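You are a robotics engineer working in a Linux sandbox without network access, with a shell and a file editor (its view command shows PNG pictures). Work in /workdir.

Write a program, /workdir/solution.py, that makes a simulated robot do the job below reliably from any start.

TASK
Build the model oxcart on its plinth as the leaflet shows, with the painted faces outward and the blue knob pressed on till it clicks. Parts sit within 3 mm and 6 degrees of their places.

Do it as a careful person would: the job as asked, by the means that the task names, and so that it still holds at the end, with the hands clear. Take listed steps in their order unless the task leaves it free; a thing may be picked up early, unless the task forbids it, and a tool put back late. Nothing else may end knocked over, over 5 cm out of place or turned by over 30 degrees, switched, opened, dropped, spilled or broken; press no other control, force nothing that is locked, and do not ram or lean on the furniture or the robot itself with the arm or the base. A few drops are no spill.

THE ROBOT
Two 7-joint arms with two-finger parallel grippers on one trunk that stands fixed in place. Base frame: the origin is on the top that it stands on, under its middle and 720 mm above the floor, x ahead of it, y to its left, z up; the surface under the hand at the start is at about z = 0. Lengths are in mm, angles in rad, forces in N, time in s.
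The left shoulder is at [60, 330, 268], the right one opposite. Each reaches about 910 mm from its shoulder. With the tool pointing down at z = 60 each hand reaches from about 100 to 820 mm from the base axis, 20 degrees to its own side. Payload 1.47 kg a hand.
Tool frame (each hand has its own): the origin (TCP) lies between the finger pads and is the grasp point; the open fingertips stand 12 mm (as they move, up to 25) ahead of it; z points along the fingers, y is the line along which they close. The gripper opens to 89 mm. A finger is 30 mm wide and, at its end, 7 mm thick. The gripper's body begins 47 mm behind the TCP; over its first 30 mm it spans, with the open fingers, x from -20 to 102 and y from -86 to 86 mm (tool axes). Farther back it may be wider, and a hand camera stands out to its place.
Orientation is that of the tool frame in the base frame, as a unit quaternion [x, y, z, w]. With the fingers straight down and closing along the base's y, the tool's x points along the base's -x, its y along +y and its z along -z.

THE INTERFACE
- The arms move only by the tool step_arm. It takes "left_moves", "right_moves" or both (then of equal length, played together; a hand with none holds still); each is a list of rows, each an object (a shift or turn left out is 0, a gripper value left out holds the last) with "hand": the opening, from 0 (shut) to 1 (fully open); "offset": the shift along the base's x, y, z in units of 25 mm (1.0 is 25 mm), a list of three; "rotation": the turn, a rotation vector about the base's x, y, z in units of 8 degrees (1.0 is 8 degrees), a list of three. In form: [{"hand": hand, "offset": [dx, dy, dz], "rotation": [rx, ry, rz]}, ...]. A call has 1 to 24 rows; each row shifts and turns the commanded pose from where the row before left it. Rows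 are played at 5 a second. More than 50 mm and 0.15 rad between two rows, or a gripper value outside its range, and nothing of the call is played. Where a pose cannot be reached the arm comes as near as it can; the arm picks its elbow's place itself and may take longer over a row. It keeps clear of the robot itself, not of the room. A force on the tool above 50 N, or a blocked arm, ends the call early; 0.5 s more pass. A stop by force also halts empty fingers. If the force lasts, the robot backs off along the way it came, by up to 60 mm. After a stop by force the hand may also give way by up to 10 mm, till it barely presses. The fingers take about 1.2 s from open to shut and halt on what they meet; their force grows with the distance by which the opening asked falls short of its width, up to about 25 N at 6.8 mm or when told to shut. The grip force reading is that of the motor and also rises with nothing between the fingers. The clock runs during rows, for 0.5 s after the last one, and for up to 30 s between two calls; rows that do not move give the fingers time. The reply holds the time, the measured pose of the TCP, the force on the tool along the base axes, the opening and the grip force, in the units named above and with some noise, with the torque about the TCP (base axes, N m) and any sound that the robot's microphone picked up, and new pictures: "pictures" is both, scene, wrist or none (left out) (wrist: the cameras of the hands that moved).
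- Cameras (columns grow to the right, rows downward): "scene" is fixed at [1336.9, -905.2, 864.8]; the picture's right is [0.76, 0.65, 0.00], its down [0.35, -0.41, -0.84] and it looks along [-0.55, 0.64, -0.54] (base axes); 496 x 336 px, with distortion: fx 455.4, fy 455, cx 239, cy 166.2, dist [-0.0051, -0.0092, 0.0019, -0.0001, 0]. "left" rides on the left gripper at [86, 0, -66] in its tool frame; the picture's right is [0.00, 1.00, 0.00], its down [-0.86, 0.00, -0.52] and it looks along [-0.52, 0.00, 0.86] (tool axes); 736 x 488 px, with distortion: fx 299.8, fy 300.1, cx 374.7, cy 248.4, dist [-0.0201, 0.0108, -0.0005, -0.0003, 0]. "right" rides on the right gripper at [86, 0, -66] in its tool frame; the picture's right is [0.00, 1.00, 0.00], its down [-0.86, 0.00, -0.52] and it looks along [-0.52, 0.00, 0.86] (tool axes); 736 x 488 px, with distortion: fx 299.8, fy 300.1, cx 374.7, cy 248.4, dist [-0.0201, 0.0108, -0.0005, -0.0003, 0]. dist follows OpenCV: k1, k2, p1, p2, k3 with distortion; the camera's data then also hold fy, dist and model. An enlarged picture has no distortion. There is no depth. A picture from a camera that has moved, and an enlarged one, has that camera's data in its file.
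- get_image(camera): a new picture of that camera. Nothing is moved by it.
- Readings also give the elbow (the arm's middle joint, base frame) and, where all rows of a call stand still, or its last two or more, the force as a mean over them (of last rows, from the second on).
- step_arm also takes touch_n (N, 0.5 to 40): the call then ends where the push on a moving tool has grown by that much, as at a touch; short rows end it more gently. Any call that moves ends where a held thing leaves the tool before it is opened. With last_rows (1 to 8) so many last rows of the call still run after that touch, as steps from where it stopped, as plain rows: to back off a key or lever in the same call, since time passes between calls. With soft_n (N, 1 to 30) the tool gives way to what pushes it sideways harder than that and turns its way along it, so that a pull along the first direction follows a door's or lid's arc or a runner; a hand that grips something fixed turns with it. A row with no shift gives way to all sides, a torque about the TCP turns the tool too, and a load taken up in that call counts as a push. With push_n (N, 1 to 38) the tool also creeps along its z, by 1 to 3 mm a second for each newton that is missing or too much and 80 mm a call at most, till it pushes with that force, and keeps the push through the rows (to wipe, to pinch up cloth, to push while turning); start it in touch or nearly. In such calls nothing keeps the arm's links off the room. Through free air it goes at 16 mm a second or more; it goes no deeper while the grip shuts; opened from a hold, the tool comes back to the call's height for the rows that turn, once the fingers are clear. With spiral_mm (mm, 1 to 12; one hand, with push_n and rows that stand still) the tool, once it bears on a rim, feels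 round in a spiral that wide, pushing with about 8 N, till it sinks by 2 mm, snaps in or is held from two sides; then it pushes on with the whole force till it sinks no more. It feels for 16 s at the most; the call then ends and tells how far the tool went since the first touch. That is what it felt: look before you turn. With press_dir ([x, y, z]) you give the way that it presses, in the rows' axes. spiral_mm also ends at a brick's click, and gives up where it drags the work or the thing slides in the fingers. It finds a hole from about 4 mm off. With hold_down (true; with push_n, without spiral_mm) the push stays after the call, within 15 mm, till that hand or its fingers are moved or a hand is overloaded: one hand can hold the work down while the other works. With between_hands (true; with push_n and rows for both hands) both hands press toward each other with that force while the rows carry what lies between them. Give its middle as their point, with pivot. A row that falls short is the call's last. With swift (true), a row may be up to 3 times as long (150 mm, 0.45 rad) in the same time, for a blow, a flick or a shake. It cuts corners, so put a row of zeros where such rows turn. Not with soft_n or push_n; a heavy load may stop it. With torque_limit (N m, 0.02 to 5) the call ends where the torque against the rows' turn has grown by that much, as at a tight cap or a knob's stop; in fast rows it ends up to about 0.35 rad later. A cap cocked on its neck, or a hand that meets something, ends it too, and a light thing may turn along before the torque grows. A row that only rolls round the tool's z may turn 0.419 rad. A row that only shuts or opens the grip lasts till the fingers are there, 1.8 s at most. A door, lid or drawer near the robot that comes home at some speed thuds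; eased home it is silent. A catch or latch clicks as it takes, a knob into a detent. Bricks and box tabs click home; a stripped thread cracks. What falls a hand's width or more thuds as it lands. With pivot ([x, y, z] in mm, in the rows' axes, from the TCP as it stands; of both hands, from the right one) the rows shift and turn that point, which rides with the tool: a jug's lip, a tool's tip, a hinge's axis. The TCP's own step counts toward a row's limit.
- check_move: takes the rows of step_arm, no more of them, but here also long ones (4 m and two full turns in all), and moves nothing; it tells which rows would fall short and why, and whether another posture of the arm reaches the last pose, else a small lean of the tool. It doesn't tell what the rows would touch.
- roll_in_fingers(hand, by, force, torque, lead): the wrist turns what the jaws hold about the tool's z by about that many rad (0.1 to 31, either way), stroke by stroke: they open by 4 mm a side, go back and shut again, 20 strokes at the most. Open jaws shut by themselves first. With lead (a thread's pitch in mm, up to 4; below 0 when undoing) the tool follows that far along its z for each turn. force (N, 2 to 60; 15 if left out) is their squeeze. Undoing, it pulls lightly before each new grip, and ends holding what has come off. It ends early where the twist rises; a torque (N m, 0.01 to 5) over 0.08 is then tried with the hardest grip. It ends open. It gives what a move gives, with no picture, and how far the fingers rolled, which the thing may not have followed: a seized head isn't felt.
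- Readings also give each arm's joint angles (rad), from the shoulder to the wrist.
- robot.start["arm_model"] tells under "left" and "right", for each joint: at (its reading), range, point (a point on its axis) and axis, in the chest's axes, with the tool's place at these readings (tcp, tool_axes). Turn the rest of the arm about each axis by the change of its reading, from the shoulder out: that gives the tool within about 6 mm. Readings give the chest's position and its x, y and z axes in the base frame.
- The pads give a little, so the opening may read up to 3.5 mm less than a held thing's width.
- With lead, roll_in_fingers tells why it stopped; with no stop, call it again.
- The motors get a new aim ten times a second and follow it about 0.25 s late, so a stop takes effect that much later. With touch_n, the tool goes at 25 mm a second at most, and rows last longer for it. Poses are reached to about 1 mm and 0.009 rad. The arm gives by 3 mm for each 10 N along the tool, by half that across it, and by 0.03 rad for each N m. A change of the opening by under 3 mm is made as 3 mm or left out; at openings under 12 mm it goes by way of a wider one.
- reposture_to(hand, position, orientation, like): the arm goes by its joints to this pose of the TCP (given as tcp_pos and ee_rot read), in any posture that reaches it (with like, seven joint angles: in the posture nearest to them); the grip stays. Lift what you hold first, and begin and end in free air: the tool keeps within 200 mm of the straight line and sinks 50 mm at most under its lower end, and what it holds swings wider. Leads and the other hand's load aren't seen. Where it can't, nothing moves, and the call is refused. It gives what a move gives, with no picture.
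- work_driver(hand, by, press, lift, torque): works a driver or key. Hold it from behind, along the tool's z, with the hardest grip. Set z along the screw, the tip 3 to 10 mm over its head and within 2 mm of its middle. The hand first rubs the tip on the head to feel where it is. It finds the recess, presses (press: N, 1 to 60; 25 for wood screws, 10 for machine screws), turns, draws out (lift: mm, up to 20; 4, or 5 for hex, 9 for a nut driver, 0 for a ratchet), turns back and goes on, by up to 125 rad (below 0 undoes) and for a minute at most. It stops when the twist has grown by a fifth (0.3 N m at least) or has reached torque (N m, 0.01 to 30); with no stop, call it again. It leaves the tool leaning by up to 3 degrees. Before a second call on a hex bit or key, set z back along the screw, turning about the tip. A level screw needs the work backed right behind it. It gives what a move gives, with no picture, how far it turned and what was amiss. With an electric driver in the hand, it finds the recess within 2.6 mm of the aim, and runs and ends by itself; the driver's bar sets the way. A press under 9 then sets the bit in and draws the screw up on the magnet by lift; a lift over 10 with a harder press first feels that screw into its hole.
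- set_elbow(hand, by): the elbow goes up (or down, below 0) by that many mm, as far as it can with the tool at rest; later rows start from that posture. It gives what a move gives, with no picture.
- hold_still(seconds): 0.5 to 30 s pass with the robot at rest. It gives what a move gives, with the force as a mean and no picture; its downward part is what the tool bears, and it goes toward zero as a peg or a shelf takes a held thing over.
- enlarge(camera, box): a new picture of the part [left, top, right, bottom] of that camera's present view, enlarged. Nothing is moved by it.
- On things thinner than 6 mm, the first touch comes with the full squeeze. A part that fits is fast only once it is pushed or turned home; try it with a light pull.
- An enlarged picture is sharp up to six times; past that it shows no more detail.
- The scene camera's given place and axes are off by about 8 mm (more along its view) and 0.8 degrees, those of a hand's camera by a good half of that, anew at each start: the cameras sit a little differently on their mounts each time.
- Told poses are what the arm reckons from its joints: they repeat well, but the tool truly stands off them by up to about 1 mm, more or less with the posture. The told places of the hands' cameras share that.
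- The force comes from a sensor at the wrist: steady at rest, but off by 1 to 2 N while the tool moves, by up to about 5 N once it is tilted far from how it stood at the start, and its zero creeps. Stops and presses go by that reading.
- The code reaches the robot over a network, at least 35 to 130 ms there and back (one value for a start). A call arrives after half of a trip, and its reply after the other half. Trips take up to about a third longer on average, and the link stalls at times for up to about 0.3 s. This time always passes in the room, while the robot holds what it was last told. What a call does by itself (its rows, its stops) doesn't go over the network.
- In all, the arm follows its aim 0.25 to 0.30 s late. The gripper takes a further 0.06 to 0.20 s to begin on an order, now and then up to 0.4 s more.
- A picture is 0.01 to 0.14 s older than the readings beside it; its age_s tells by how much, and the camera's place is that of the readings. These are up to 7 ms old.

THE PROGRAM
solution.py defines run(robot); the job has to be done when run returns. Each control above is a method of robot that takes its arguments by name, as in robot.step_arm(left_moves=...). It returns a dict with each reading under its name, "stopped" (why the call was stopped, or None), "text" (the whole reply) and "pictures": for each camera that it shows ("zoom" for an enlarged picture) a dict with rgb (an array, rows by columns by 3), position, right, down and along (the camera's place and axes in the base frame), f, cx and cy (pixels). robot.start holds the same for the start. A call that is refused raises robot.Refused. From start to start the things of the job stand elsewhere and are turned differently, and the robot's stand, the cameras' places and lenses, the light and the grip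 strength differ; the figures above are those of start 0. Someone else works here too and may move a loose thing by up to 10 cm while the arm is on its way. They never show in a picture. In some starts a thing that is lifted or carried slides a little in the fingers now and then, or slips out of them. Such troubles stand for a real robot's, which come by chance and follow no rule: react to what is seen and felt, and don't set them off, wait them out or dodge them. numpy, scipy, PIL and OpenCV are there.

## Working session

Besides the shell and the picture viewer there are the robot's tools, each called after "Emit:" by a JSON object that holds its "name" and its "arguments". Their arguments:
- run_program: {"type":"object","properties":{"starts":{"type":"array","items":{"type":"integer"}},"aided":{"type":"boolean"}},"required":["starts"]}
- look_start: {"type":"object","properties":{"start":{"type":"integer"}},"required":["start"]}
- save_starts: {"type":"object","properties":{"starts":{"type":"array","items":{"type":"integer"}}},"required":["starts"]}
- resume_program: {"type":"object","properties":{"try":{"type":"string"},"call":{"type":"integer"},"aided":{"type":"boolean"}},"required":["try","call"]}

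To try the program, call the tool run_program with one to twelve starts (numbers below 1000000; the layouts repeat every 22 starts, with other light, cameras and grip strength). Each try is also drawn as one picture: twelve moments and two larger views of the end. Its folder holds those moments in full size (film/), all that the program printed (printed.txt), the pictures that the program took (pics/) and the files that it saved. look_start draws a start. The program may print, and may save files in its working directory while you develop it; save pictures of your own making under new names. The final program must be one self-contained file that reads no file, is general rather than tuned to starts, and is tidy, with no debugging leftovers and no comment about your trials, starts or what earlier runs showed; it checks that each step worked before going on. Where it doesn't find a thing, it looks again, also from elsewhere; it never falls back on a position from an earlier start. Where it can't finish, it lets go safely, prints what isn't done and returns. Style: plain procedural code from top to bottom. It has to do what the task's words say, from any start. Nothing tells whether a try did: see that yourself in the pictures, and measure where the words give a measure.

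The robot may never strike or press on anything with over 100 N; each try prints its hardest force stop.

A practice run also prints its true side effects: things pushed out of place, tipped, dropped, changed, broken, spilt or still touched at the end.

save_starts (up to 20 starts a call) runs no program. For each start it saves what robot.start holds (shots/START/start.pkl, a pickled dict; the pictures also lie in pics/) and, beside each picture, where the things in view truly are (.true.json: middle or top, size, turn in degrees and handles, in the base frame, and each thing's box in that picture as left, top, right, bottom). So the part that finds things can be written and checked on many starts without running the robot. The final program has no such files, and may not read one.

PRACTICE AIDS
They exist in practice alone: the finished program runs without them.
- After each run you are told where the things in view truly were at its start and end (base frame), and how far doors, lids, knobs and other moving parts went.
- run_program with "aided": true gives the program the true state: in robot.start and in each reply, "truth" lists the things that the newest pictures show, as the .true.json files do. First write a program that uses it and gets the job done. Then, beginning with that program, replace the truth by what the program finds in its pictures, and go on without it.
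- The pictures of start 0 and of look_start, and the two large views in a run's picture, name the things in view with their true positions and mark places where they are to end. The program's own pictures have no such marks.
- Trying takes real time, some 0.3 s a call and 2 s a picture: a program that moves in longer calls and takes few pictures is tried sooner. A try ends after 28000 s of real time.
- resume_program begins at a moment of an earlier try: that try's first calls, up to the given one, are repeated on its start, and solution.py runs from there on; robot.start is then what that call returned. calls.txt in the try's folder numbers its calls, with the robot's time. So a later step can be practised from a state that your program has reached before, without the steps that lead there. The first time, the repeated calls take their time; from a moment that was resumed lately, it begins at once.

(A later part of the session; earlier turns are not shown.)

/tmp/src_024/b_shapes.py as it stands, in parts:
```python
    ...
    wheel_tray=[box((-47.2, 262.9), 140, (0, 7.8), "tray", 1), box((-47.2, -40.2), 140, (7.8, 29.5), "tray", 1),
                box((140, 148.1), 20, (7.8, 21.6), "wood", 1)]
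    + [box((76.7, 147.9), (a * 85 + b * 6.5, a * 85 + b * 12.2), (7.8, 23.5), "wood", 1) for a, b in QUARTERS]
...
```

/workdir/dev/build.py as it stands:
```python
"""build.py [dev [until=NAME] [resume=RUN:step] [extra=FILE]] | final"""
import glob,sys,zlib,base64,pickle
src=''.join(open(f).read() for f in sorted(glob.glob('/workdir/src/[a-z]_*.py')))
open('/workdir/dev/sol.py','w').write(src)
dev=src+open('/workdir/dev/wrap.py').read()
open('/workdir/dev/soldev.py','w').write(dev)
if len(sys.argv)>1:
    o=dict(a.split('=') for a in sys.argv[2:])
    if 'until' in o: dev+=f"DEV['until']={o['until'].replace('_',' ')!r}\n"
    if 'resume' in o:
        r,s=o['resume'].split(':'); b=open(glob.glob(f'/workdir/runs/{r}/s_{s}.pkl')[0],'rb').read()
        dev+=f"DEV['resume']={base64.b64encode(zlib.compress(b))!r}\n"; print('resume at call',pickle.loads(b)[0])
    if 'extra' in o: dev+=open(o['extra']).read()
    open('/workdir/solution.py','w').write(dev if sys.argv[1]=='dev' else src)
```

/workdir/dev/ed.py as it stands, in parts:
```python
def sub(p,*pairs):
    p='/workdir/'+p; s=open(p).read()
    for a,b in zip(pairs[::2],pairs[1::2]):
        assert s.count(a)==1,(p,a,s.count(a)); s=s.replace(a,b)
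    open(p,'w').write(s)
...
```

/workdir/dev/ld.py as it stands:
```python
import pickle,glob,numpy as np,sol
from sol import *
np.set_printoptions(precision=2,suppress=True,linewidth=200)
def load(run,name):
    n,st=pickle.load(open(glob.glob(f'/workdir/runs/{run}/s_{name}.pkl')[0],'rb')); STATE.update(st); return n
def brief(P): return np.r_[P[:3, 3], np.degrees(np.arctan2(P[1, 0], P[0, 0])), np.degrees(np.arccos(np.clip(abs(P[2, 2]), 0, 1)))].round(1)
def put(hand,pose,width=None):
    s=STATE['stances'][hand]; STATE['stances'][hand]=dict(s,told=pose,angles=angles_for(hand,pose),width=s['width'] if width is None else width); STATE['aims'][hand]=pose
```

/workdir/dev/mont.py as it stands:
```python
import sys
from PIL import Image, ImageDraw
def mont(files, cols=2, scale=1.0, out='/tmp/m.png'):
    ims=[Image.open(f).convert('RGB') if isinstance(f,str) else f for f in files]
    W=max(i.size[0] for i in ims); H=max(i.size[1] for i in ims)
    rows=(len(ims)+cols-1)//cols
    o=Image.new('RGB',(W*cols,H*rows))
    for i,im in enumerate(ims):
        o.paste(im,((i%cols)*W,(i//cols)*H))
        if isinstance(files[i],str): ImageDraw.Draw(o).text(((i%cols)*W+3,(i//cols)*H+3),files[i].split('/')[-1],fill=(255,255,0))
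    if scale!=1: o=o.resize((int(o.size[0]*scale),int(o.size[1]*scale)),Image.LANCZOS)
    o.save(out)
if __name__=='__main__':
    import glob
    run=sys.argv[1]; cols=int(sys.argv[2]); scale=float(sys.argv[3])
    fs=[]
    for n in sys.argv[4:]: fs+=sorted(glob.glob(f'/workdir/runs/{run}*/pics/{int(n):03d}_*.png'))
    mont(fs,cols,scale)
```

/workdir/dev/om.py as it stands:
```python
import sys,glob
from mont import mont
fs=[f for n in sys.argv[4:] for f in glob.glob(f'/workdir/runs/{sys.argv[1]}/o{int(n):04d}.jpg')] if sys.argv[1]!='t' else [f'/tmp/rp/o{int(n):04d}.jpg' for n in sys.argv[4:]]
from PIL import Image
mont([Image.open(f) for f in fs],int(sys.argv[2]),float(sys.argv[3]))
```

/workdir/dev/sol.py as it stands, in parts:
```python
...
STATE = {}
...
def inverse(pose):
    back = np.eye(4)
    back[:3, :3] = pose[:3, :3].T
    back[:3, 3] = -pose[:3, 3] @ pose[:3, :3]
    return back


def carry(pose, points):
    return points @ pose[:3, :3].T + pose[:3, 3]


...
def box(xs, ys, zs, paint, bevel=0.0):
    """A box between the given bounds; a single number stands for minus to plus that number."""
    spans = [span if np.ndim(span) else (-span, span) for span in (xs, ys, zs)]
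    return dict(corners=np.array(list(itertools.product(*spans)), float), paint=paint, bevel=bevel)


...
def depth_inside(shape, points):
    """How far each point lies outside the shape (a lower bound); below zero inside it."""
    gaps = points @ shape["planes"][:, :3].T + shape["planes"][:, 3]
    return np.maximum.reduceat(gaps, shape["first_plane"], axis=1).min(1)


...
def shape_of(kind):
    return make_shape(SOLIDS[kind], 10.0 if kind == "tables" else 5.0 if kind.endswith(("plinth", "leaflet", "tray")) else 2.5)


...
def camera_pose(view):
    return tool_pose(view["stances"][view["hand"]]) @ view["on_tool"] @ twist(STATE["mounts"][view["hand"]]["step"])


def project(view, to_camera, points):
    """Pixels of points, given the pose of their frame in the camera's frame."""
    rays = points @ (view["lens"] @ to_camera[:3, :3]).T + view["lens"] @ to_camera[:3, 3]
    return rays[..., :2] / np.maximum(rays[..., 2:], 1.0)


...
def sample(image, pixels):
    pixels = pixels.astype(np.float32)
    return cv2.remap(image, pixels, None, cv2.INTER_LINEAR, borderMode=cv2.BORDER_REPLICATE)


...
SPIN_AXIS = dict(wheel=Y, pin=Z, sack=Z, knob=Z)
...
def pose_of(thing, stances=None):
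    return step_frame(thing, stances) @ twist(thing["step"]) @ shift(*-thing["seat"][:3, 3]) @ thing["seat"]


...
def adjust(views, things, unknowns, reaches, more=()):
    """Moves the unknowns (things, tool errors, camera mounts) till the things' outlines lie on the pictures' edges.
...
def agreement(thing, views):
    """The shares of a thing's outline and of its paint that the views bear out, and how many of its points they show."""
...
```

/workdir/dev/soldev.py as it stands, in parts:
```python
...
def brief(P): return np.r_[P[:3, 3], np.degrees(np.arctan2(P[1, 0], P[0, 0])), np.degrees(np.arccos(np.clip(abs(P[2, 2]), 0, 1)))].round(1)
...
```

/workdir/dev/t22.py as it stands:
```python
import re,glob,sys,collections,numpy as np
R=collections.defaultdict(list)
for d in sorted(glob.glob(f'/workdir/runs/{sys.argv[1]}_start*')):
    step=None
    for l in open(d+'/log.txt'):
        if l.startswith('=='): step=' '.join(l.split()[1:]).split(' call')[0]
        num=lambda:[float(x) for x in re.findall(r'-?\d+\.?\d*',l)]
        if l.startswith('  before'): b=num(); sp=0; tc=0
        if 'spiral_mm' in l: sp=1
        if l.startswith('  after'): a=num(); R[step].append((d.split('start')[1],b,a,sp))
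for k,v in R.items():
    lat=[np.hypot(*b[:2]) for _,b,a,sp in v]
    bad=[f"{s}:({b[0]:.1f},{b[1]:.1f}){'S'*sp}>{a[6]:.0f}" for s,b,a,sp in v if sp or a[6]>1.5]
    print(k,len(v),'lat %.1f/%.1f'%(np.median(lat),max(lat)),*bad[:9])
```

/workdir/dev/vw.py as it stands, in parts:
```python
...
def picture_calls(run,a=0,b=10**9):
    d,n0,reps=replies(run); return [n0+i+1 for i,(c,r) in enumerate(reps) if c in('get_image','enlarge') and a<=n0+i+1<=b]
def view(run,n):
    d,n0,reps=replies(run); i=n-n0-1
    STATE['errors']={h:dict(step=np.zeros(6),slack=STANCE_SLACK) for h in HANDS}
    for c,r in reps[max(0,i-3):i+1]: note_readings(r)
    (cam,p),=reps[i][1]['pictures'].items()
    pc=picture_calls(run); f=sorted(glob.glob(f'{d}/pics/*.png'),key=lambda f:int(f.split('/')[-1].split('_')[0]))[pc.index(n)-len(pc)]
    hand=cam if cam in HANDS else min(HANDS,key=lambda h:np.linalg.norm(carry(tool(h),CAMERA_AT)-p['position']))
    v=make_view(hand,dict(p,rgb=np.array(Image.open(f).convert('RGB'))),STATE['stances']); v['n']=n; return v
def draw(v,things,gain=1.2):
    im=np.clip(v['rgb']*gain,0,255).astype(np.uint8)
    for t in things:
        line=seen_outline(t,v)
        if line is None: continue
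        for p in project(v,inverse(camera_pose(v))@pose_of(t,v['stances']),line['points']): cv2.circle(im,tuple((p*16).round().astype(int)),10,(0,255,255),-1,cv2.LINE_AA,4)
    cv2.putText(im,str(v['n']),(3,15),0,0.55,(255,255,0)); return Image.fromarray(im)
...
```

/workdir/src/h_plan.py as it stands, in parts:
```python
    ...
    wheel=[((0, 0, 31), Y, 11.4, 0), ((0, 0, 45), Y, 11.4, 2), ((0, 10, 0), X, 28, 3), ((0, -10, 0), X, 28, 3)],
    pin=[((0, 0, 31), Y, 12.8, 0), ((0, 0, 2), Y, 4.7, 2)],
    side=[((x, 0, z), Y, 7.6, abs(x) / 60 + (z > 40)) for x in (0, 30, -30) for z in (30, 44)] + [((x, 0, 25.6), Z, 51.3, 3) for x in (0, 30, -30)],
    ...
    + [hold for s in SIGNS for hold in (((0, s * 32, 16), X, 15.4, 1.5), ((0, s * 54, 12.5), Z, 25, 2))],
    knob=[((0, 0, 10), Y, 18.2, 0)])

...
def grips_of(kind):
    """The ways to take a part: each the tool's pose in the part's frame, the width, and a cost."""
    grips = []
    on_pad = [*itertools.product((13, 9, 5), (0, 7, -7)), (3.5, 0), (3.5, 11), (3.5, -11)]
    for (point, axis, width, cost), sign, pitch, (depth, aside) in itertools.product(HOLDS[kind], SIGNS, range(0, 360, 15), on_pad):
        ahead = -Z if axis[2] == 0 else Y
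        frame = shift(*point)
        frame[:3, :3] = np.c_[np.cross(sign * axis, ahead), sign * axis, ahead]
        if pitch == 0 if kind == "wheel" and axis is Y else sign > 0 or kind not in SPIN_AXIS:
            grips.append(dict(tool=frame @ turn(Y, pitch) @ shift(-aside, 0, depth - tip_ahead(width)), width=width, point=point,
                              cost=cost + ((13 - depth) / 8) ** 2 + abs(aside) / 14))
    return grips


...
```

```bash
cd /workdir/dev; ./ev 028_start57 90 | sed -n '46,56p'; ./lg 028_start57 812 850 150 | grep -v repo | head -48; python om.py 028_start57 3 0.6 817 819 837 838 839 862 863 864 885 886 887 
```

```text
== yoke call 761 cpu 242
 take yoke left [575 261 7.6 179.7 0.1] tool [575 261 43.6 -90.3 0.1] cost 1.30 open 33.4 cpu 243
 confirm yoke [0.27 0.19 0.26 -0.27 -1.65 0.46] [0.09 0.16 0.2 -0.2 -0.97 0.4] [0.98 0.93 325]
== knob call 809 cpu 247
 take knob right [394.3 -159.1 8.9 172.3 89.4] tool [396.6 -142.5 29.1 82.3 0.6] cost 1.50 open 36.2 cpu 444
 put_down knob
 TROUBLE 831 no grip was found in which the knob can be set in
== knob call 832 cpu 452
 take knob right [416.3 -248.1 21.8 -0.2 90] tool [416.2 -267.3 40.9 89.8 45] cost 7.91 open 36.2 cpu 474
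 TROUBLE 844 the knob did not come between the fingers
== knob call 857 cpu 475
 812 step1 r[473.7 -101 305.6 -30.3 35.1] w60.1 F[0.3 -0.2 0] 
 815 step3 t12 r[396.7 -143 83.5 82.1 0.7] w60.1 F[0.3 0.6 0.4] 
 fit [817] knob[-0.2 0.6 0 -0.4 -1.5 0][0.88 0.91 38]
 818 step1 r[396.7 -143 83.7 82.1 0.7] w36.0 F[0.4 0.5 0.3] 
 820 step3 t12 r[397.2 -143 60.1 80.7 1] w36.0 F[0.4 0.5 0.4] 
 821 step10 t6 r[397 -142.1 29.7 80.7 1.1] w36.0 F[0.2 0.5 0.5] 
 822 step1 r[397 -142.2 29.8 80.7 1.1] w19.1 F[0.2 0.5 0.7] 
 824 step7 t12 r[397.2 -142.5 69.6 80.7 1.2] w19.1 F[0.5 0.6 0.6] 
 put_down knob
 825 step24 r[410.2 -224.6 66.8 -33 0.5] w19.1 F[0.4 0.4 0.3] 
 826 step9 r[416.5 -265.9 67.7 -90.3 0.2] w19.1 F[0.4 0.7 0.5] 
 827 step1 t12 r[416.3 -265.5 67.8 -90.2 0.2] w19.1 F[0.6 0.6 0.4] 
 828 step19 t3 r[416.2 -265.6 41.8 -90.2 0.1] w19.1 F[0.4 0.7 0.6] TOUCH
 829 step1 r[416.2 -265.6 41.7 -90.2 0.1] w36.0 F[0.3 0.5 0.5] 
 831 step6 t12 r[416.1 -265.7 96.7 -90.2 0.1] w36.0 F[0.4 0.4 0.4] 
 TROUBLE 831 no grip was found in which the knob can be set in
== knob call 832 cpu 452
 take knob right [416.3 -248.1 21.8 -0.2 90] tool [416.2 -267.3 40.9 89.8 45] cost 7.91 open 36.2 cpu 474
 833 step1 r[416.1 -265.7 96.4 -90.2 0.1] w60.1 F[0.4 0.4 0.3] 
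 835 step1 r[417.2 -264.8 121 -90.2 0.1] w60.1 F[0.3 0.4 0.2] 
 837 step2 t12 r[416.2 -306 79.7 89.5 44.9] w60.1 F[1.2 0.7 0.2] 
 fit [839] knob[-1.2 -4.1 1.2 -1.1 0.7 -0][0.88 0.91 38]
 840 step1 r[416.3 -306.1 79.8 90 44.9] w36.0 F[1 0.7 0.4] 
 842 step3 t12 r[415.6 -288.7 59 90.6 43.9] w36.0 F[1.3 0.5 0.1] 
 843 step10 t6 r[416.8 -275.6 44.6 90.6 43.9] w36.0 F[1.3 0.6 0.3] TOUCH
 844 step4 t12 r[416.1 -306.7 76.8 90.6 43.9] w36.0 F[1.1 0.5 0.1] 
 TROUBLE 844 the knob did not come between the fingers
 846 step1 r[416.1 -306.4 76.7 90.6 43.9] w88.6 F[1 0.6 0.2] 
 848 step2 r[416.3 -306.6 118.6 90.6 43.8] w88.6 F[1.4 0.6 0.3] 
```

```bash
cd /workdir/src; cat e_find.py
```

```text
# ---------------------------------------------------------------- colours

TABLE_COLOUR = np.array([139.0, 87.0, 48.0])
# Paint, how common it is, then the mean and the spread of log(red / green), log(blue / green) and log brightness.
SHADES = [("table", 0.6, 0.51, -0.62, 4.0, 0.07, 0.1, 0.3), ("table", 4, 0.43, -0.53, 4.53, 0.04, 0.07, 0.15),
          ("tray", 0.5, 0.26, -0.28, 4.1, 0.06, 0.06, 0.3), ("tray", 1.2, 0.21, -0.27, 4.72, 0.03, 0.04, 0.17),
          ("dark", 0.2, 0.6, -0.45, 3.6, 0.07, 0.11, 0.3), ("dark", 0.5, 0.45, -0.26, 4.18, 0.06, 0.05, 0.17),
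          ("dark", 0.3, 0.31, -0.18, 4.53, 0.06, 0.04, 0.2), ("room", 0.7, 0.66, -0.14, 4.27, 0.07, 0.05, 0.2),
          ("red", 0.7, 1.17, -0.44, 3.73, 0.22, 0.12, 0.3), ("red", 0.5, 0.88, -0.27, 4.39, 0.22, 0.1, 0.25),
          ("blue", 0.3, 0.05, 0.2, 3.6, 0.15, 0.15, 0.46), ("blue", 0.7, -0.26, 0.4, 3.95, 0.14, 0.12, 0.35),
          ("yellow", 0.3, 0.38, -1.27, 4.3, 0.06, 0.28, 0.26), ("yellow", 0.7, 0.32, -1.1, 4.85, 0.05, 0.22, 0.17),
          ("green", 0.4, -0.3, -0.57, 3.9, 0.18, 0.1, 0.25), ("green", 0.6, -0.48, -0.52, 4.48, 0.14, 0.08, 0.2),
          ("wood", 0.5, 0.33, -0.5, 4.45, 0.06, 0.05, 0.24), ("wood", 1, 0.27, -0.46, 4.97, 0.04, 0.05, 0.17),
          ("wood", 0.8, 0.26, -0.46, 4.6, 0.04, 0.05, 0.28), ("brass", 0.08, 0.34, -0.73, 4.62, 0.04, 0.08, 0.16),
          ("brass", 0.25, 0.56, -1.1, 3.68, 0.08, 0.2, 0.2), ("brass", 0.25, 0.43, -0.82, 4.14, 0.06, 0.14, 0.2),
          ("black", 0.7, 0.18, -0.1, 3.55, 0.1, 0.09, 0.33), ("paper", 1, 0.1, -0.12, 5.25, 0.04, 0.04, 0.2)]
TINT_LOW, TINT_STEP, TINT_BINS = np.array([-1.0, -1.9, 2.4]), np.array([0.025, 0.025, 0.2]), (112, 112, 16)


@functools.lru_cache(None)
def paint_chances():
    """For each paint and each bin of colours, the chance that such a pixel shows that paint."""
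    tints = TINT_LOW + TINT_STEP * (np.indices(TINT_BINS).reshape(3, -1).T + 0.5)
    chances = np.zeros((len(PAINTS), len(tints)), np.float32)
    for paint, weight, *numbers in SHADES:
        mean, spread = np.reshape(numbers, (2, 3))
        chances[PAINTS.index(paint)] += weight / spread.prod() * (1 + (((tints - mean) / spread) ** 2).sum(1) / 12) ** -7.5
    chances /= chances.sum(0) + 0.1
    for paint, lookalike, share in (("red", "room", 0.33), ("brass", "yellow", 0.5), ("black", "blue", 0.33)):
        chances[PAINTS.index(paint)] += share * chances[PAINTS.index(lookalike)]
    return chances


def tint_of(rgb):
    logs = np.log(rgb + 8)
    return np.stack([logs[..., 0] - logs[..., 1], logs[..., 2] - logs[..., 1], logs.mean(-1)], axis=-1)


def balance_colours(views):
    """Sets a camera's colour gains so that the table top has its usual colour."""
    spots = np.mgrid[250:700:8, -500:500:8, 0:1].reshape(3, -1).T
    pixels = [project(view, inverse(camera_pose(view)), spots) for view in views]
    colours = np.concatenate([sample(view["rgb"], at[None])[0][in_picture(view, at)] for view, at in zip(views, pixels)])
    gain = np.ones(3)
    for width in (0.25, 0.15, 0.15):
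        like = (np.abs(tint_of(colours * gain) - tint_of(TABLE_COLOUR)) < (width, width, 0.7)).all(1)
        gain = TABLE_COLOUR / np.median(colours[like], axis=0)
    STATE["gains"][views[0]["hand"]] = gain.astype(np.float32)


def colour_bins(hand, rgb):
    cells = ((tint_of(rgb * STATE["gains"][hand]) - TINT_LOW) / TINT_STEP).astype(np.int32)
    return np.ravel_multi_index(np.moveaxis(cells, -1, 0), TINT_BINS, mode="clip").astype(np.int32)


def tint_bins(view):
    if "bins" not in view:
        view["bins"] = colour_bins(view["hand"], view["rgb"])
    return view["bins"]


# ---------------------------------------------------------------- finding things

def table_area():
    """The lowest and the highest corner of the part of the table that lies before the robot."""
    return pose_of(STATE["tables"])[:2, 3] + np.array([(-560, -550), (5, 550)])


def known_scene(view, but=None):
    """The view with, for every third pixel, the depth of the nearest known thing and the paint it accounts for (255: any)."""
    rows, columns = (np.array(view["rgb"].shape[:2]) + 2) // 3
    rays = np.stack([*np.meshgrid(np.arange(columns) * 3 + 1, np.arange(rows) * 3 + 1), np.ones((rows, columns))], -1)
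    rays = (rays @ np.linalg.inv(view["lens"]).T).astype(np.float32)
    depth, claimed = np.full((rows, columns), 1e4, np.float32), np.zeros((rows, columns), np.uint8)
    to_camera = inverse(camera_pose(view))
    for shape, pose in blockers_in(view, but):
        pose = to_camera @ pose
        solids = [solid for solid in shape["solids"] if not solid.get("flat")]
        for solid, planes in zip(solids, np.split(shape["planes"], shape["first_plane"][1:])):
            pixels = project(view, pose, solid["corners"]) / 3
            (left, top), (right, bottom) = np.clip([pixels.min(0), pixels.max(0) + 1], 0, (columns, rows)).astype(int)
            if left == right or top == bottom or carry(pose, solid["corners"])[:, 2].max() < 5:
                continue
            normals = pose[:3, :3] @ planes[:, :3].T
            rates = rays[top:bottom, left:right] @ normals.astype(np.float32) + np.float32(1e-12)
            crossings = (pose[:3, 3] @ normals - planes[:, 3]).astype(np.float32) / rates
            enter, leave = np.where(rates < 0, crossings, 0).max(2), np.where(rates > 0, crossings, 1e4).min(2)
            nearer = (enter < leave) & (enter < depth[top:bottom, left:right])
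            depth[top:bottom, left:right][nearer] = enter[nearer]
            claimed[top:bottom, left:right][nearer] = PAINTS.index(solid["paint"]) if solid["paint"] in ("tray", "dark") else 255
    return dict(view, bins=tint_bins(view), to_camera=to_camera, depth=depth, claimed=cv2.dilate(claimed, np.ones((3, 3))))


def paint_evidence(scene, points, paints):
    """From -1 to 1: whether the picture shows these paints at these points; 0 where it cannot tell."""
    pixels = project(scene, scene["to_camera"], points)
    distance = points @ scene["to_camera"][2, :3] + scene["to_camera"][2, 3]
    shown = in_picture(scene, pixels, 1) & (distance > 20) & (distance < 620)
    columns, rows = np.moveaxis(np.where(shown[..., None], pixels + 0.5, 0).astype(np.int32), -1, 0)
    shown &= scene["depth"][rows // 3, columns // 3] > distance - 4
    evidence = np.minimum(3 * paint_chances()[paints, scene["bins"][rows, columns]] - 1, 1)
    claimed = scene["claimed"][rows // 3, columns // 3]
    return np.where(((claimed == 255) | (claimed == paints)) & (evidence > 0), 0.25, 1) * evidence * shown, shown


def merit(shape, poses, scenes, count):
    """How well each of these poses of a shape explains the colours in the pictures."""
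    skin = shape["skin"][(shape["skin"][:, 6] > 1) & ((shape["skin"][:, 3:6] @ poses[:, 2, :3].T).max(1) > -0.8)][:count]
    turns = poses[:, :3, :3].transpose(0, 2, 1)
    points, normals = skin[:, :3] @ turns + poses[:, None, :3, 3], skin[:, 3:6] @ turns
    total = np.zeros(len(poses))
    for scene in scenes:
        facing = np.maximum(dot(unit(inverse(scene["to_camera"])[:3, 3] - points), normals), 0)
        total += (facing * paint_evidence(scene, points, skin[:, 6].astype(int))[0]).mean(1)
    return 4 * total / len(scenes)


def moved_poses(pose, frame, steps):
    """A pose moved by each of the steps, which count in the given frame."""
    moves = np.tile(np.eye(4), (len(steps), 1, 1))
    moves[:, :3, :3], moves[:, :3, 3] = Rotation.from_rotvec(steps[:, 3:]).as_matrix(), steps[:, :3]
    return frame @ moves @ inverse(frame) @ pose


def best_pose_near(shape, pose, frame, spread, scenes, rounds=8):
    """Searches about a pose, in ever narrower random steps, for the one that best explains the colours."""
    mean, width = np.zeros(6), spread
    for _ in range(rounds):
        steps = mean + width * STATE["dice"].normal(size=(120, 6))
        merits = merit(shape, moved_poses(pose, frame, steps), scenes, 120 + 2 * int(shape["radius"])) - 0.002 * ((steps / spread) ** 2).sum(1)
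        best = np.argsort(-merits)[:14]
        mean, width = steps[best].mean(0), 0.35 * width + 0.75 * steps[best].std(0)
    return merits[best].mean(), moved_poses(pose, frame, mean[None])[0]


def agreement(thing, views):
    """The shares of a thing's outline and of its paint that the views bear out, and how many of its points they show."""
    edges, paints = [], []
    for view in views:
        line = seen_outline(thing, view)
        if line is None:
            continue
        pose, camera = pose_of(thing, view["stances"]), camera_pose(view)
        gaps, clarity, _ = find_edges(view, inverse(camera) @ pose, line, 2.0)
        edges += list((np.minimum(2 * clarity, 1) * (np.abs(gaps) < 0.5 + line["pixel"]))[line["rim"]])
        skin = shape_of(thing["kind"])["skin"][:400]
        points = carry(pose, skin[:, :3])
        pixels = project(view, inverse(camera), points)
        facing = dot(unit(camera[:3, 3] - points), skin[:, 3:6] @ pose[:3, :3].T) > 0.3
        keep = np.flatnonzero(facing & (skin[:, 6] > 1) & in_picture(view, pixels))
        keep = keep[~hidden(points[keep], camera[:3, 3], blockers_in(view, thing) + [(shape_of(thing["kind"]), pose)])]
        columns, rows = (pixels[keep] + 0.5).astype(int).T
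        paints += list(paint_chances()[skin[keep, 6].astype(int), tint_bins(view)[rows, columns]])
    return sum(edges) / (len(edges) + 3), sum(paints) / (len(paints) + 3), len(edges)


def ground_level(spot):
    """The height of the table, tray, plinth or cart floor under a spot."""
    level = 0.0
    for thing in STATE["things"]:
        if thing["kind"] in ("plinth", "body_tray", "wheel_tray", "floor"):
            corners, pose = SOLIDS[thing["kind"]][0]["corners"], pose_of(thing)
            inside = carry(inverse(pose), np.r_[spot[:2], pose[2, 3]])[:2]
            if (inside > corners.min(0)[:2]).all() and (inside < corners.max(0)[:2]).all():
                level = max(level, carry(pose, corners)[:, 2].mean() + np.ptp(corners[:, 2]) / 2)
    return level


def on_ground(kind, pose):
    """A thing's pose, shifted so that it touches level ground with its centre over the origin."""
    corners = carry(pose, shape_of(kind)["corners"])
    return shift(*-(corners.min(0) + corners.max(0))[:2] / 2, -corners[:, 2].min()) @ pose


def rests_of(kind):
    """The ways in which a thing can rest on level ground."""
    upright, on_end, on_flank, upended = np.eye(4), turn(X, 90), turn(Y, 90), turn(X, 180)
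    turns = dict(wheel=[on_end, turn(X, -90), upright], pin=[upright, on_end], sack=[upright, on_end], knob=[upright, on_end],
                 chassis=[upright, upended], side=[on_end, turn(X, -90)], gate=[on_end, upright], bar=[upright, on_flank], yoke=[upright, on_flank, upended])
    return [on_ground(kind, rest) for rest in turns.get(kind, [upright])]


def likely_spots(shape, scenes, area, heights, count):
    """The places in an area where most of a shape's chief paint shows that nothing known accounts for."""
    paints = shape["skin"][:, 6].astype(int)
    size = np.sqrt(sum(ConvexHull(solid["corners"]).area for solid in shape["solids"] if not solid.get("flat"))) / 8
    cell = max(4.0, size / 4)
    grid = np.stack(np.meshgrid(*(np.arange(low, high, cell) for low, high in np.transpose(area)), heights, indexing="ij"), -1)
    votes, seen = np.zeros(grid.shape[:3]), np.zeros(grid.shape[:3])
    for scene in scenes:
        evidence, shown = paint_evidence(scene, grid, np.bincount(paints[paints > 1]).argmax())
        votes, seen = votes + np.maximum(evidence, 0), seen + shown
    votes *= grid[..., 2] < cv2.dilate(height_map("left"), np.ones((9, 9)))[cells_of(grid)] + shape["radius"] + 10
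    votes = cv2.GaussianBlur(votes / (seen + 1.5), (0, 0), size / cell / 1.5).reshape(-1)
    grid, spots = grid.reshape(-1, 3), []
    while len(spots) < count and votes.max() > 0.01:
        spots.append(grid[votes.argmax()])
        votes[np.linalg.norm(grid - spots[-1], axis=1) < 2.5 * size] = 0
    return spots


def rough_guesses(kind, scenes, area, rests, anyhow):
    """Poses of a thing that roughly explain the colours in an area, best first: (merit, pose, its ground pose, scenes)."""
    shape, dice = shape_of(kind), STATE["dice"]
    heights = np.arange(8, 180, 12) if anyhow else np.unique([carry(rest, shape["centre"])[2].round() + 4 for rest in rests])
    guesses = []
    for spot in likely_spots(shape, scenes, area, heights, 4 if shape["radius"] > 150 else 6):
        near = [scene for scene in scenes if in_picture(scene, project(scene, scene["to_camera"], spot), -shape["radius"] / 2)]
        starts = [(shift(*spot[:2], ground_level(spot)) @ rest, (1, 1, 0, 0, 0, 1), 250) for rest in rests]
        starts += [(shift(*spot - shape["centre"]), np.ones(6), 1000)] * bool(anyhow)
        for (pose, free, count), quarter in itertools.product(starts * bool(near), range(4)):
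            steps = np.c_[dice.normal(0, 0.2 * shape["radius"] + 1, (count, 3)), dice.uniform(-np.pi, np.pi, (count, 2)),
                          (dice.random(count) + quarter - 2) * np.pi / 2] * free
            poses = moved_poses(pose, shift(*carry(pose, shape["centre"])), steps)
            merits = merit(shape, poses, near, 60 + int(shape["radius"])) * len(near) / (len(near) + 1)
            guesses.append((merits.max(), poses[merits.argmax()], not all(free), near))
    return sorted(guesses, key=lambda guess: -guess[0])


def likeness(thing, views):
    """From 0 to 1: how well the views bear out that a thing is where it is thought to be."""
    edges, paint, count = agreement(thing, views)
    return edges * paint * count / (count + 30)


def unsupported(thing):
    """How far a thing would float over, or sink into, the table and what stands on it."""
    points = carry(pose_of(thing), shape_of(thing["kind"])["cloud"][::2])
    gaps = [depth_inside(shape_of(each["kind"]), carry(inverse(pose_of(each)), points)).min() for each in STATE["things"] if not each.get("lost")]
    return abs(min(gaps + [points[:, 2].min()]))


def settle(thing, views):
    """Fits a candidate to the views' edges and gives it a score."""
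    radius = shape_of(thing["kind"])["radius"]
    adjust(views, [thing], [thing], [reach for reach in (30, 24, 18, 12, 9, 6, 4) if reach < radius / 9] + [3, 2, 2])
    odd = 0.005 * ((thing["step"] / thing["slack"]) ** 2).sum() + 0.05 * (pose_of(thing)[2, 2] < 0.8)
    if thing["slack"] is FREE:
        odd += 0.04
        seat(thing, None, pose_of(thing), slack((50, 50, 2), (5, 5, 50)))
    return likeness(thing, views) - odd - 0.03 * np.clip(unsupported(thing) - 1.5, 0, 10) * (radius < 150), thing


def search(kind, views, area, anyhow, hints=()):
    """Candidates for a thing that is not yet known, at rest on the ground, lying anyhow or near a hinted pose: (score, thing), best first."""
    shape = shape_of(kind)
    large = shape["radius"] > 150
    guesses = []
    scenes = [known_scene(view) for view in views]
    for _, pose, grounded, near in rough_guesses(kind, scenes, area, rests_of(kind), anyhow)[:8]:
        tilt = 12 if not grounded else 0.3 if large else 4
        rise = 6 if not grounded else tilt / 3
        spread = slack((2 + shape["radius"] / 8,) * 2 + (rise,), (tilt, tilt, 10))
        worth, better = best_pose_near(shape, pose, shift(*carry(pose, shape["centre"])), spread, near)
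        thing = seat(dict(kind=kind), None, pose, slack((50, 50, rise), (tilt, tilt, 50)) if grounded else FREE)
        guesses.append((worth * len(near) / (len(near) + 1), set_pose(thing, better), near))
    guesses.sort(key=lambda guess: -guess[0])
    things = [thing for _, thing, _ in guesses[:2 if large else 4]]
    if things and kind == "plinth":
        things[1:] = [seat(dict(kind=kind), None, pose_of(things[0]) @ HALF_TURN, things[0]["slack"])]
    found = [settle(thing, views) for thing in things + [seat(dict(kind=kind), None, hint, FREE) for hint in hints]]
    for _ in range(3 if found and not large else 0):
        best = max(found, key=lambda pair: pair[0])[1]
        leaning = best_pose_near(shape, pose_of(best), shift(*centre_of(best)), slack(3, 15), scenes)[1]
        found.append(settle(seat(dict(kind=kind), None, leaning, FREE), views))
    return sorted(found, key=lambda pair: -pair[0])
```

View /tmp/m.png

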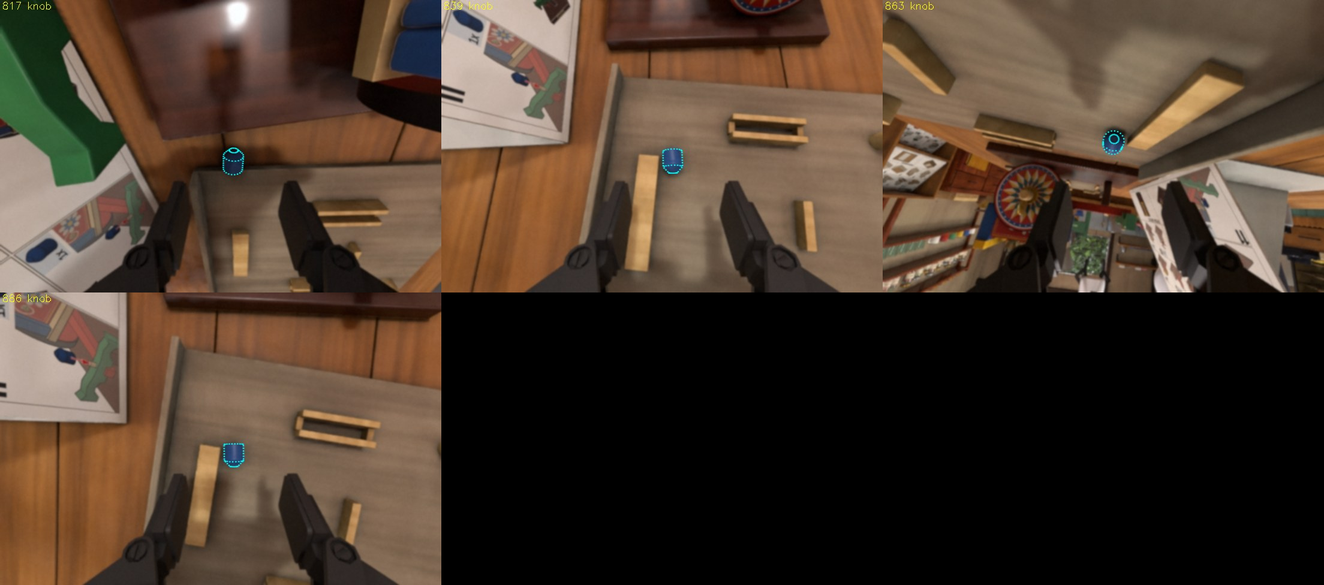

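```bash
cd /workdir/dev; cat > t26.py <<'EOF'
from vw import *
from mont import mont
import sol
run='028_start57'
load(run,'end')
tray=[t for t in STATE['things'] if t['kind']=='wheel_tray'][0]
vs=[view(run,n) for n in picture_calls(run,835,905)]
print([v['n'] for v in vs])
adjust(vs,[tray],[tray],(5,3,2,1.5))
# ortho at rail top
ims=[]
for v in vs[:6]:
    g=np.stack(np.meshgrid(np.arange(-40,40,0.2),np.arange(90,-90,-0.3),[15.8]),-1)[:,:,0]
    px=project(v,inverse(camera_pose(v))@pose_of(tray),g)
    im=np.clip(sample(v['rgb'],px)*1.2,0,255).astype(np.uint8).copy()
    for x in range(-40,40,10): cv2.line(im,(int((x+40)/.2),0),(int((x+40)/.2),600),(0,255,255) if x==0 else (90,90,90),1)
    for y in range(-90,90,10): cv2.line(im,(0,int((90-y)/.3)),(400,int((90-y)/.3)),(0,255,255) if y%50==0 else (90,90,90),1)
    ims.append(Image.fromarray(im))
mont(ims[:4],4,0.85)
EOF
./py t26.py
```

```text
[839, 851, 854, 857, 863, 874, 877, 880, 886, 898, 901, 904]
```

View /tmp/m.png

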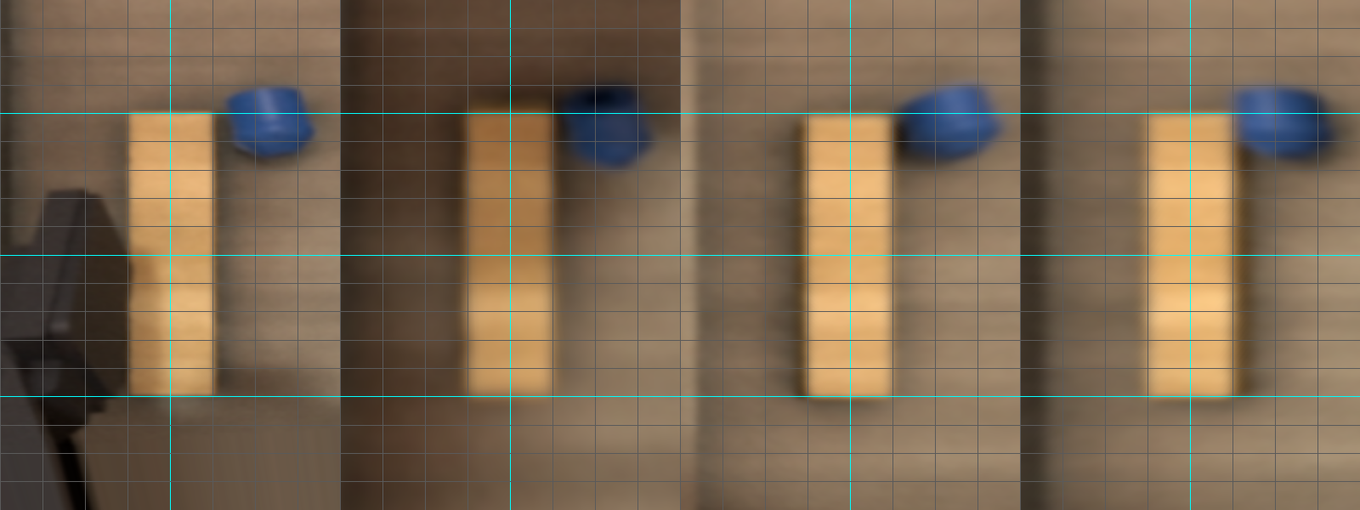

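```bash
cd /workdir/dev; cat > /tmp/e.py <<'EOF'
from ed import *
sub('src/b_shapes.py','''                box((140, 148.1), 20, (7.8, 21.6), "wood", 1)]''','''                box(10, 50, (7.8, 15.8), "wood", 1), box((140, 148.1), 20, (7.8, 21.6), "wood", 1)]''')
EOF
PYTHONPATH=. python /tmp/e.py; python build.py; cat > t26.py <<'EOF'
from vw import *
from mont import mont
ims=[]
for run,ns in (('028_start57',(851,857)),('028_start54',(640,700))):
    load(run,'end')
    trays=[t for t in STATE['things'] if t['kind'].endswith('tray')]
    if run.endswith('54'):
        t=[t for t in trays if t['kind']=='body_tray'][0]
        vs=[view(run,n) for n in picture_calls(run,620,740)]
        vs=sorted(vs,key=lambda v:-agreement(t,[v])[2])[:2]
    else: vs=[view(run,n) for n in ns]
    adjust(vs,trays,trays,(5,3,2))
    ims+=[draw(v,trays) for v in vs]
mont(ims,2,0.9)
EOF
./py t26.py
```

```text
(no output)
```

View /tmp/m.png

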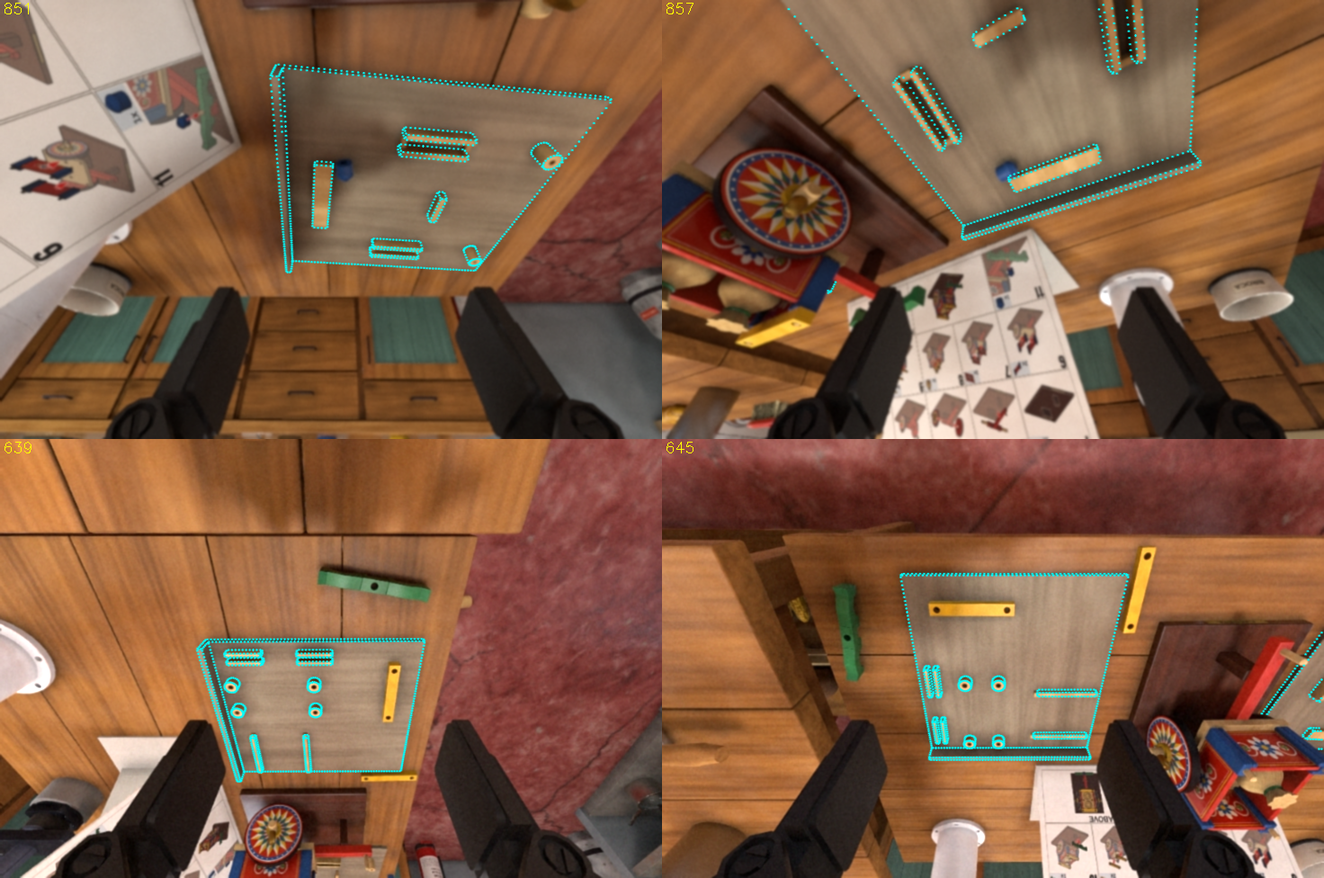

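```bash
cd /workdir/dev; cat > /tmp/e.py <<'EOF'
from ed import *
sub('src/e_find.py','''def settle(thing, views):''','''def is_double(thing):
    """Whether a candidate is merely a known thing of its kind, seen again."""
    shape = shape_of(thing["kind"])
    inner = carry(pose_of(thing), shape["skin"][:200, :3] - 2 * shape["skin"][:200, 3:6])
    return any((depth_inside(shape, carry(inverse(pose_of(known)), inner)) < 0).mean() > 0.2
               for known in STATE["things"] if known["kind"] == thing["kind"] and not known.get("lost"))


def settle(thing, views):''',
'''+ 0.05 * (pose_of(thing)[2, 2] < 0.8)
''','''+ 0.05 * (pose_of(thing)[2, 2] < 0.8) + is_double(thing)
''')
sub('src/h_plan.py','''((0, 0, 2), Y, 4.7, 2)],''','''((0, 0, 2), Y, 4.7, 2), ((0, 0, 20.2), Z, 40.5, 4)],''',
'''knob=[((0, 0, 10), Y, 18.2, 0)])''','''knob=[((0, 0, 10), Y, 18.2, 0), ((0, 0, 10.3), Z, 20.6, 4)])''',
'''if pitch == 0 if kind == "wheel" and axis is Y else''','''if pitch == 0 if axis is SPIN_AXIS.get(kind) else''')
EOF
PYTHONPATH=. python /tmp/e.py; python build.py; ./py t22.py 028 | tail -30; ./lg 028_start57 725 750 150 | grep -v repo | head -30; python om.py 028_start57 3 0.6 $(seq 720 750)
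```

```text
chassis 13 lat 0.7/1.7 46:(-0.8,-0.9)>10
left wheel 24 lat 0.2/0.8
right wheel 24 lat 0.6/1.1
left pin 12 lat 1.0/2.1
right pin 13 lat 0.6/2.2 53:(0.4,-0.5)>19
left side 12 lat 0.8/1.8
right side 13 lat 0.7/1.6 53:(0.1,-1.6)>8
front gate 13 lat 1.1/2.4 47:(0.3,0.2)>4 53:(-1.1,0.8)>5
rear gate 13 lat 0.8/1.5 57:(0.2,-0.3)>7
front sack 13 lat 0.8/1.8
rear sack 11 lat 1.1/2.2
front bar 11 lat 1.1/2.3
rear bar 11 lat 0.7/1.5
yoke 14 lat 0.6/2.2 44:(0.2,0.2)S>1 45:(-0.1,-0.3)S>1 46:(-0.4,-2.2)S>0 46:(0.5,-0.4)S>12 46:(0.6,-0.2)S>-1 46:(-0.2,0.1)S>-0 48:(-0.6,0.4)S>1 49:(0.0,0.4)S>-1 50:(-0.7,0.9)S>1
knob 11 lat 1.0/1.8 44:(-0.8,-0.8)S>1 45:(-1.1,0.2)S>2 46:(0.4,-0.3)>2 47:(-0.9,-0.4)>2 48:(1.6,-0.8)>2 49:(-0.1,-0.2)S>-0 50:(0.8,0.8)S>1 53:(0.9,-0.0)>2 56:(-0.1,-0.4)S>0
 725 step14 l[341.9 -23.8 164.6 -87.9 0.3] w15.8 F[0.4 -0.1 -0.2] 
 726 step1 t12 l[341.7 -23.7 159.4 -87.9 0.3] w15.8 F[0.5 0.1 -0.2] 
 727 step4 t12 r[297.2 -375.2 299.3 90.2 0.2] w88.9 F[0 0.3 0.6] 
 729 step3 t12 r[187.8 -22.2 306.5 -179.9 34.8] w88.9 F[-0.1 1.2 0.4] 
 fit [731, 733] plinth[0.5 0.4 0 -0.1 0.1 0.1][0.46 0.3 221] yoke[0.2 -0.2 -1.6 -1.1 0 0][0.68 0.39 320]
 734 step3 t12 l[341.8 -23.6 142.7 -88.1 1.2] w15.8 F[0.6 0 -0.1] 
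 fit [736, 738] plinth[-0.3 -0.2 -0 0 0 -0.4][0.48 0.3 231] yoke[0.1 0.2 0.7 0.5 0.1 0][0.57 0.25 311]
 739 step4 t12 l[342.4 -24.1 183.1 -88.1 1.3] w15.8 F[0.7 -0.2 -0.3] 
 put_down yoke
 740 step4 t12 r[86.3 -50.6 307.4 -179.9 35] w88.9 F[0.2 1.3 0.4] 
 742 step4 t12 r[330.1 -480.1 299.6 90 0.2] w88.9 F[0.1 0.4 0.4] 
 743 step24 l[472.9 135.5 112.3 11.5 1.4] w15.8 F[0.3 0 -0.2] 
 744 step14 l[576.1 261 76.1 90 1.2] w15.8 F[-0.1 0.2 -0.6] 
 745 step1 t12 l[576 260.5 76.4 89.8 1] w15.8 F[0.1 0.1 -0.4] 
 746 step19 t3 l[576 260.9 48.4 89.8 1] w15.8 F[0.5 0.4 0] TOUCH
 747 step1 l[575.9 260.8 48.3 89.8 1] w33.5 F[0.3 0.2 -0.1] 
 749 step6 t12 l[576.4 260.1 103.9 89.8 1] w33.5 F[0.3 0.1 -0.4] 
 TROUBLE 749 the yoke lay askew in the fingers
```

View /tmp/m.png

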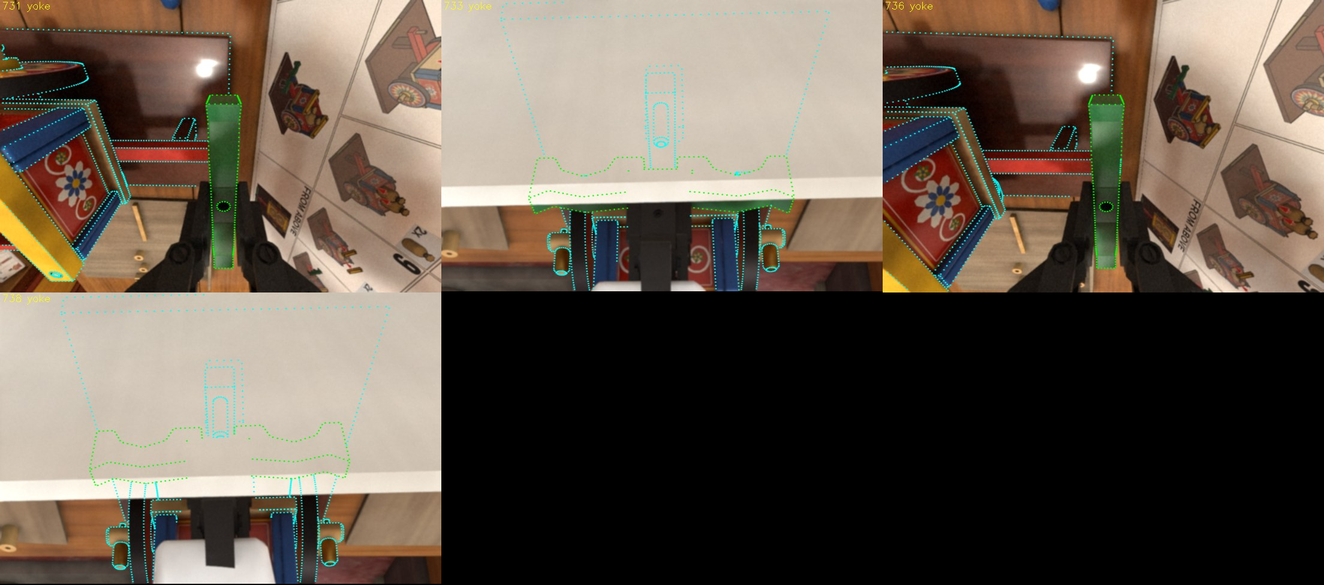

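```bash
cd /workdir/dev; for s in 44 45 46 47 48 49 50 53 54 56 57 58; do grep 'search leaflet' ../runs/028_start$s/log.txt | sed -E 's/ +/ /g' | cut -c1-130; done; cat > t26.py <<'EOF'
from vw import *
from mont import mont
run='028_start57'; load(run,'yoke')
t=[t for t in STATE['things'] if t['kind']=='leaflet'][0]; print(brief(pose_of(t)))
vs=[view(run,n) for n in picture_calls(run,0,50)+[731,733,851,857]]
print([(v['n'],np.array(agreement(t,[v]))) for v in vs])
vs=sorted(vs,key=lambda v:-agreement(t,[v])[2])[:6]
mont([draw(v,[t]) for v in vs],3,0.6)
EOF
./py t26.py; sed -n '/^def hidden/,/^def /p' ../src/*.py
```

```text
 search leaflet 16 0.62[296. -45. -0. 4. 1.] 0.27[252. -56. -0. -10. 0.] cpu 61
 search leaflet 16 0.29[260. -20. -0. -1. 0.] 0.23[235. -23. 0. -8. 0.] cpu 59
 search leaflet 16 0.60[307. -35. 0. -1. 1.] 0.28[285. -38. 0. -4. 0.] cpu 57
 search leaflet 16 0.62[287. -22. 0. 6. 1.] 0.28[259. -30. 0. -3. 0.] cpu 59
 search leaflet 16 0.61[275. 3. -0. -5. 0.] 0.30[245. -2. 0. -14. 0.] cpu 61
 search leaflet 16 0.64[308. -36. 0. -0. 1.] 0.64[308. -36. 0. -0. 1.] cpu 59
 search leaflet 16 0.43[285. -38. -0. -2. 0.] 0.36[281. -39. -0. -3. 0.] cpu 57
 search leaflet 16 0.64[288. -41. 0. 5. 1.] 0.61[288. -41. 0. 5. 1.] cpu 58
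 search leaflet 16 0.64[310. -47. -0. -0. 1.] 0.64[310. -47. -0. -0. 1.] cpu 58
 search leaflet 16 0.65[312. -37. 0. -2. 1.] 0.26[257. -44. 0. -18. 0.] cpu 60
 search leaflet 16 0.27[272. -34. 0. -6. 0.] 0.25[254. -36. 0. -11. 0.] cpu 61
 search leaflet 16 0.64[311. -43. 0. 1. 1.] 0.64[311. -43. 0. 1. 1.] cpu 60
[271.9 -33.9   0.   -5.9   0.2]
[(4, array([ 0.53,  0.25, 52.  ])), (7, array([  0.48,   0.55, 104.  ])), (10, array([ 0.49,  0.41, 83.  ])), (13, array([  0.4,   0.6, 150. ])), (16, array([ 0.5 ,  0.44, 77.  ])), (19, array([ 0.39,  0.5 , 88.  ])), (22, array([  0.41,   0.74, 106.  ])), (25, array([0., 0., 0.])), (29, array([ 0.07,  0.42, 56.  ])), (32, array([ 0.31,  0.3 , 83.  ])), (35, array([ 0.4 ,  0.59, 87.  ])), (38, array([  0.43,   0.68, 136.  ])), (41, array([ 0.5 ,  0.61, 83.  ])), (44, array([  0.3 ,   0.64, 107.  ])), (47, array([  0.37,   0.73, 124.  ])), (50, array([0., 0., 0.])), (731, array([ 0.23,  0.35, 51.  ])), (733, array([0., 0., 0.])), (851, array([ 0.11,  0.54, 59.  ])), (857, array([  0.29,   0.52, 130.  ]))]
def hidden(points, eye, blockers):
    """Which points cannot be seen from the eye for these (shape, pose) pairs."""
    covered = np.zeros(len(points), bool)
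    lengths = np.linalg.norm(eye - points, axis=1)
    rays = (eye - points) / lengths[:, None]
    for shape, pose in blockers:
        to_centre = carry(pose, shape["centre"]) - points
        nearest = np.clip(dot(to_centre, rays), 0, lengths)[:, None] * rays
        near = np.flatnonzero(~covered & (np.linalg.norm(to_centre - nearest, axis=1) < shape["radius"]))
        if len(near):
            normals = pose[:3, :3] @ shape["planes"][:, :3].T
            gaps = (points[near] - pose[:3, 3]) @ normals + shape["planes"][:, 3] + 0.15
            rates = rays[near] @ normals
            crossings = -gaps / np.where(np.abs(rates) < 1e-9, 1e-9, rates)
            enter = np.maximum.reduceat(np.where(rates < -1e-9, crossings, 0.3), shape["first_plane"], axis=1)
            leave = np.minimum.reduceat(np.where(rates >= -1e-9, crossings, 1e9), shape["first_plane"], axis=1)
            covered[near] = (np.maximum(enter, 0.3) < np.minimum(leave, lengths[near, None])).any(1)
    return covered


def outline(shape, pose, view, blockers):
```

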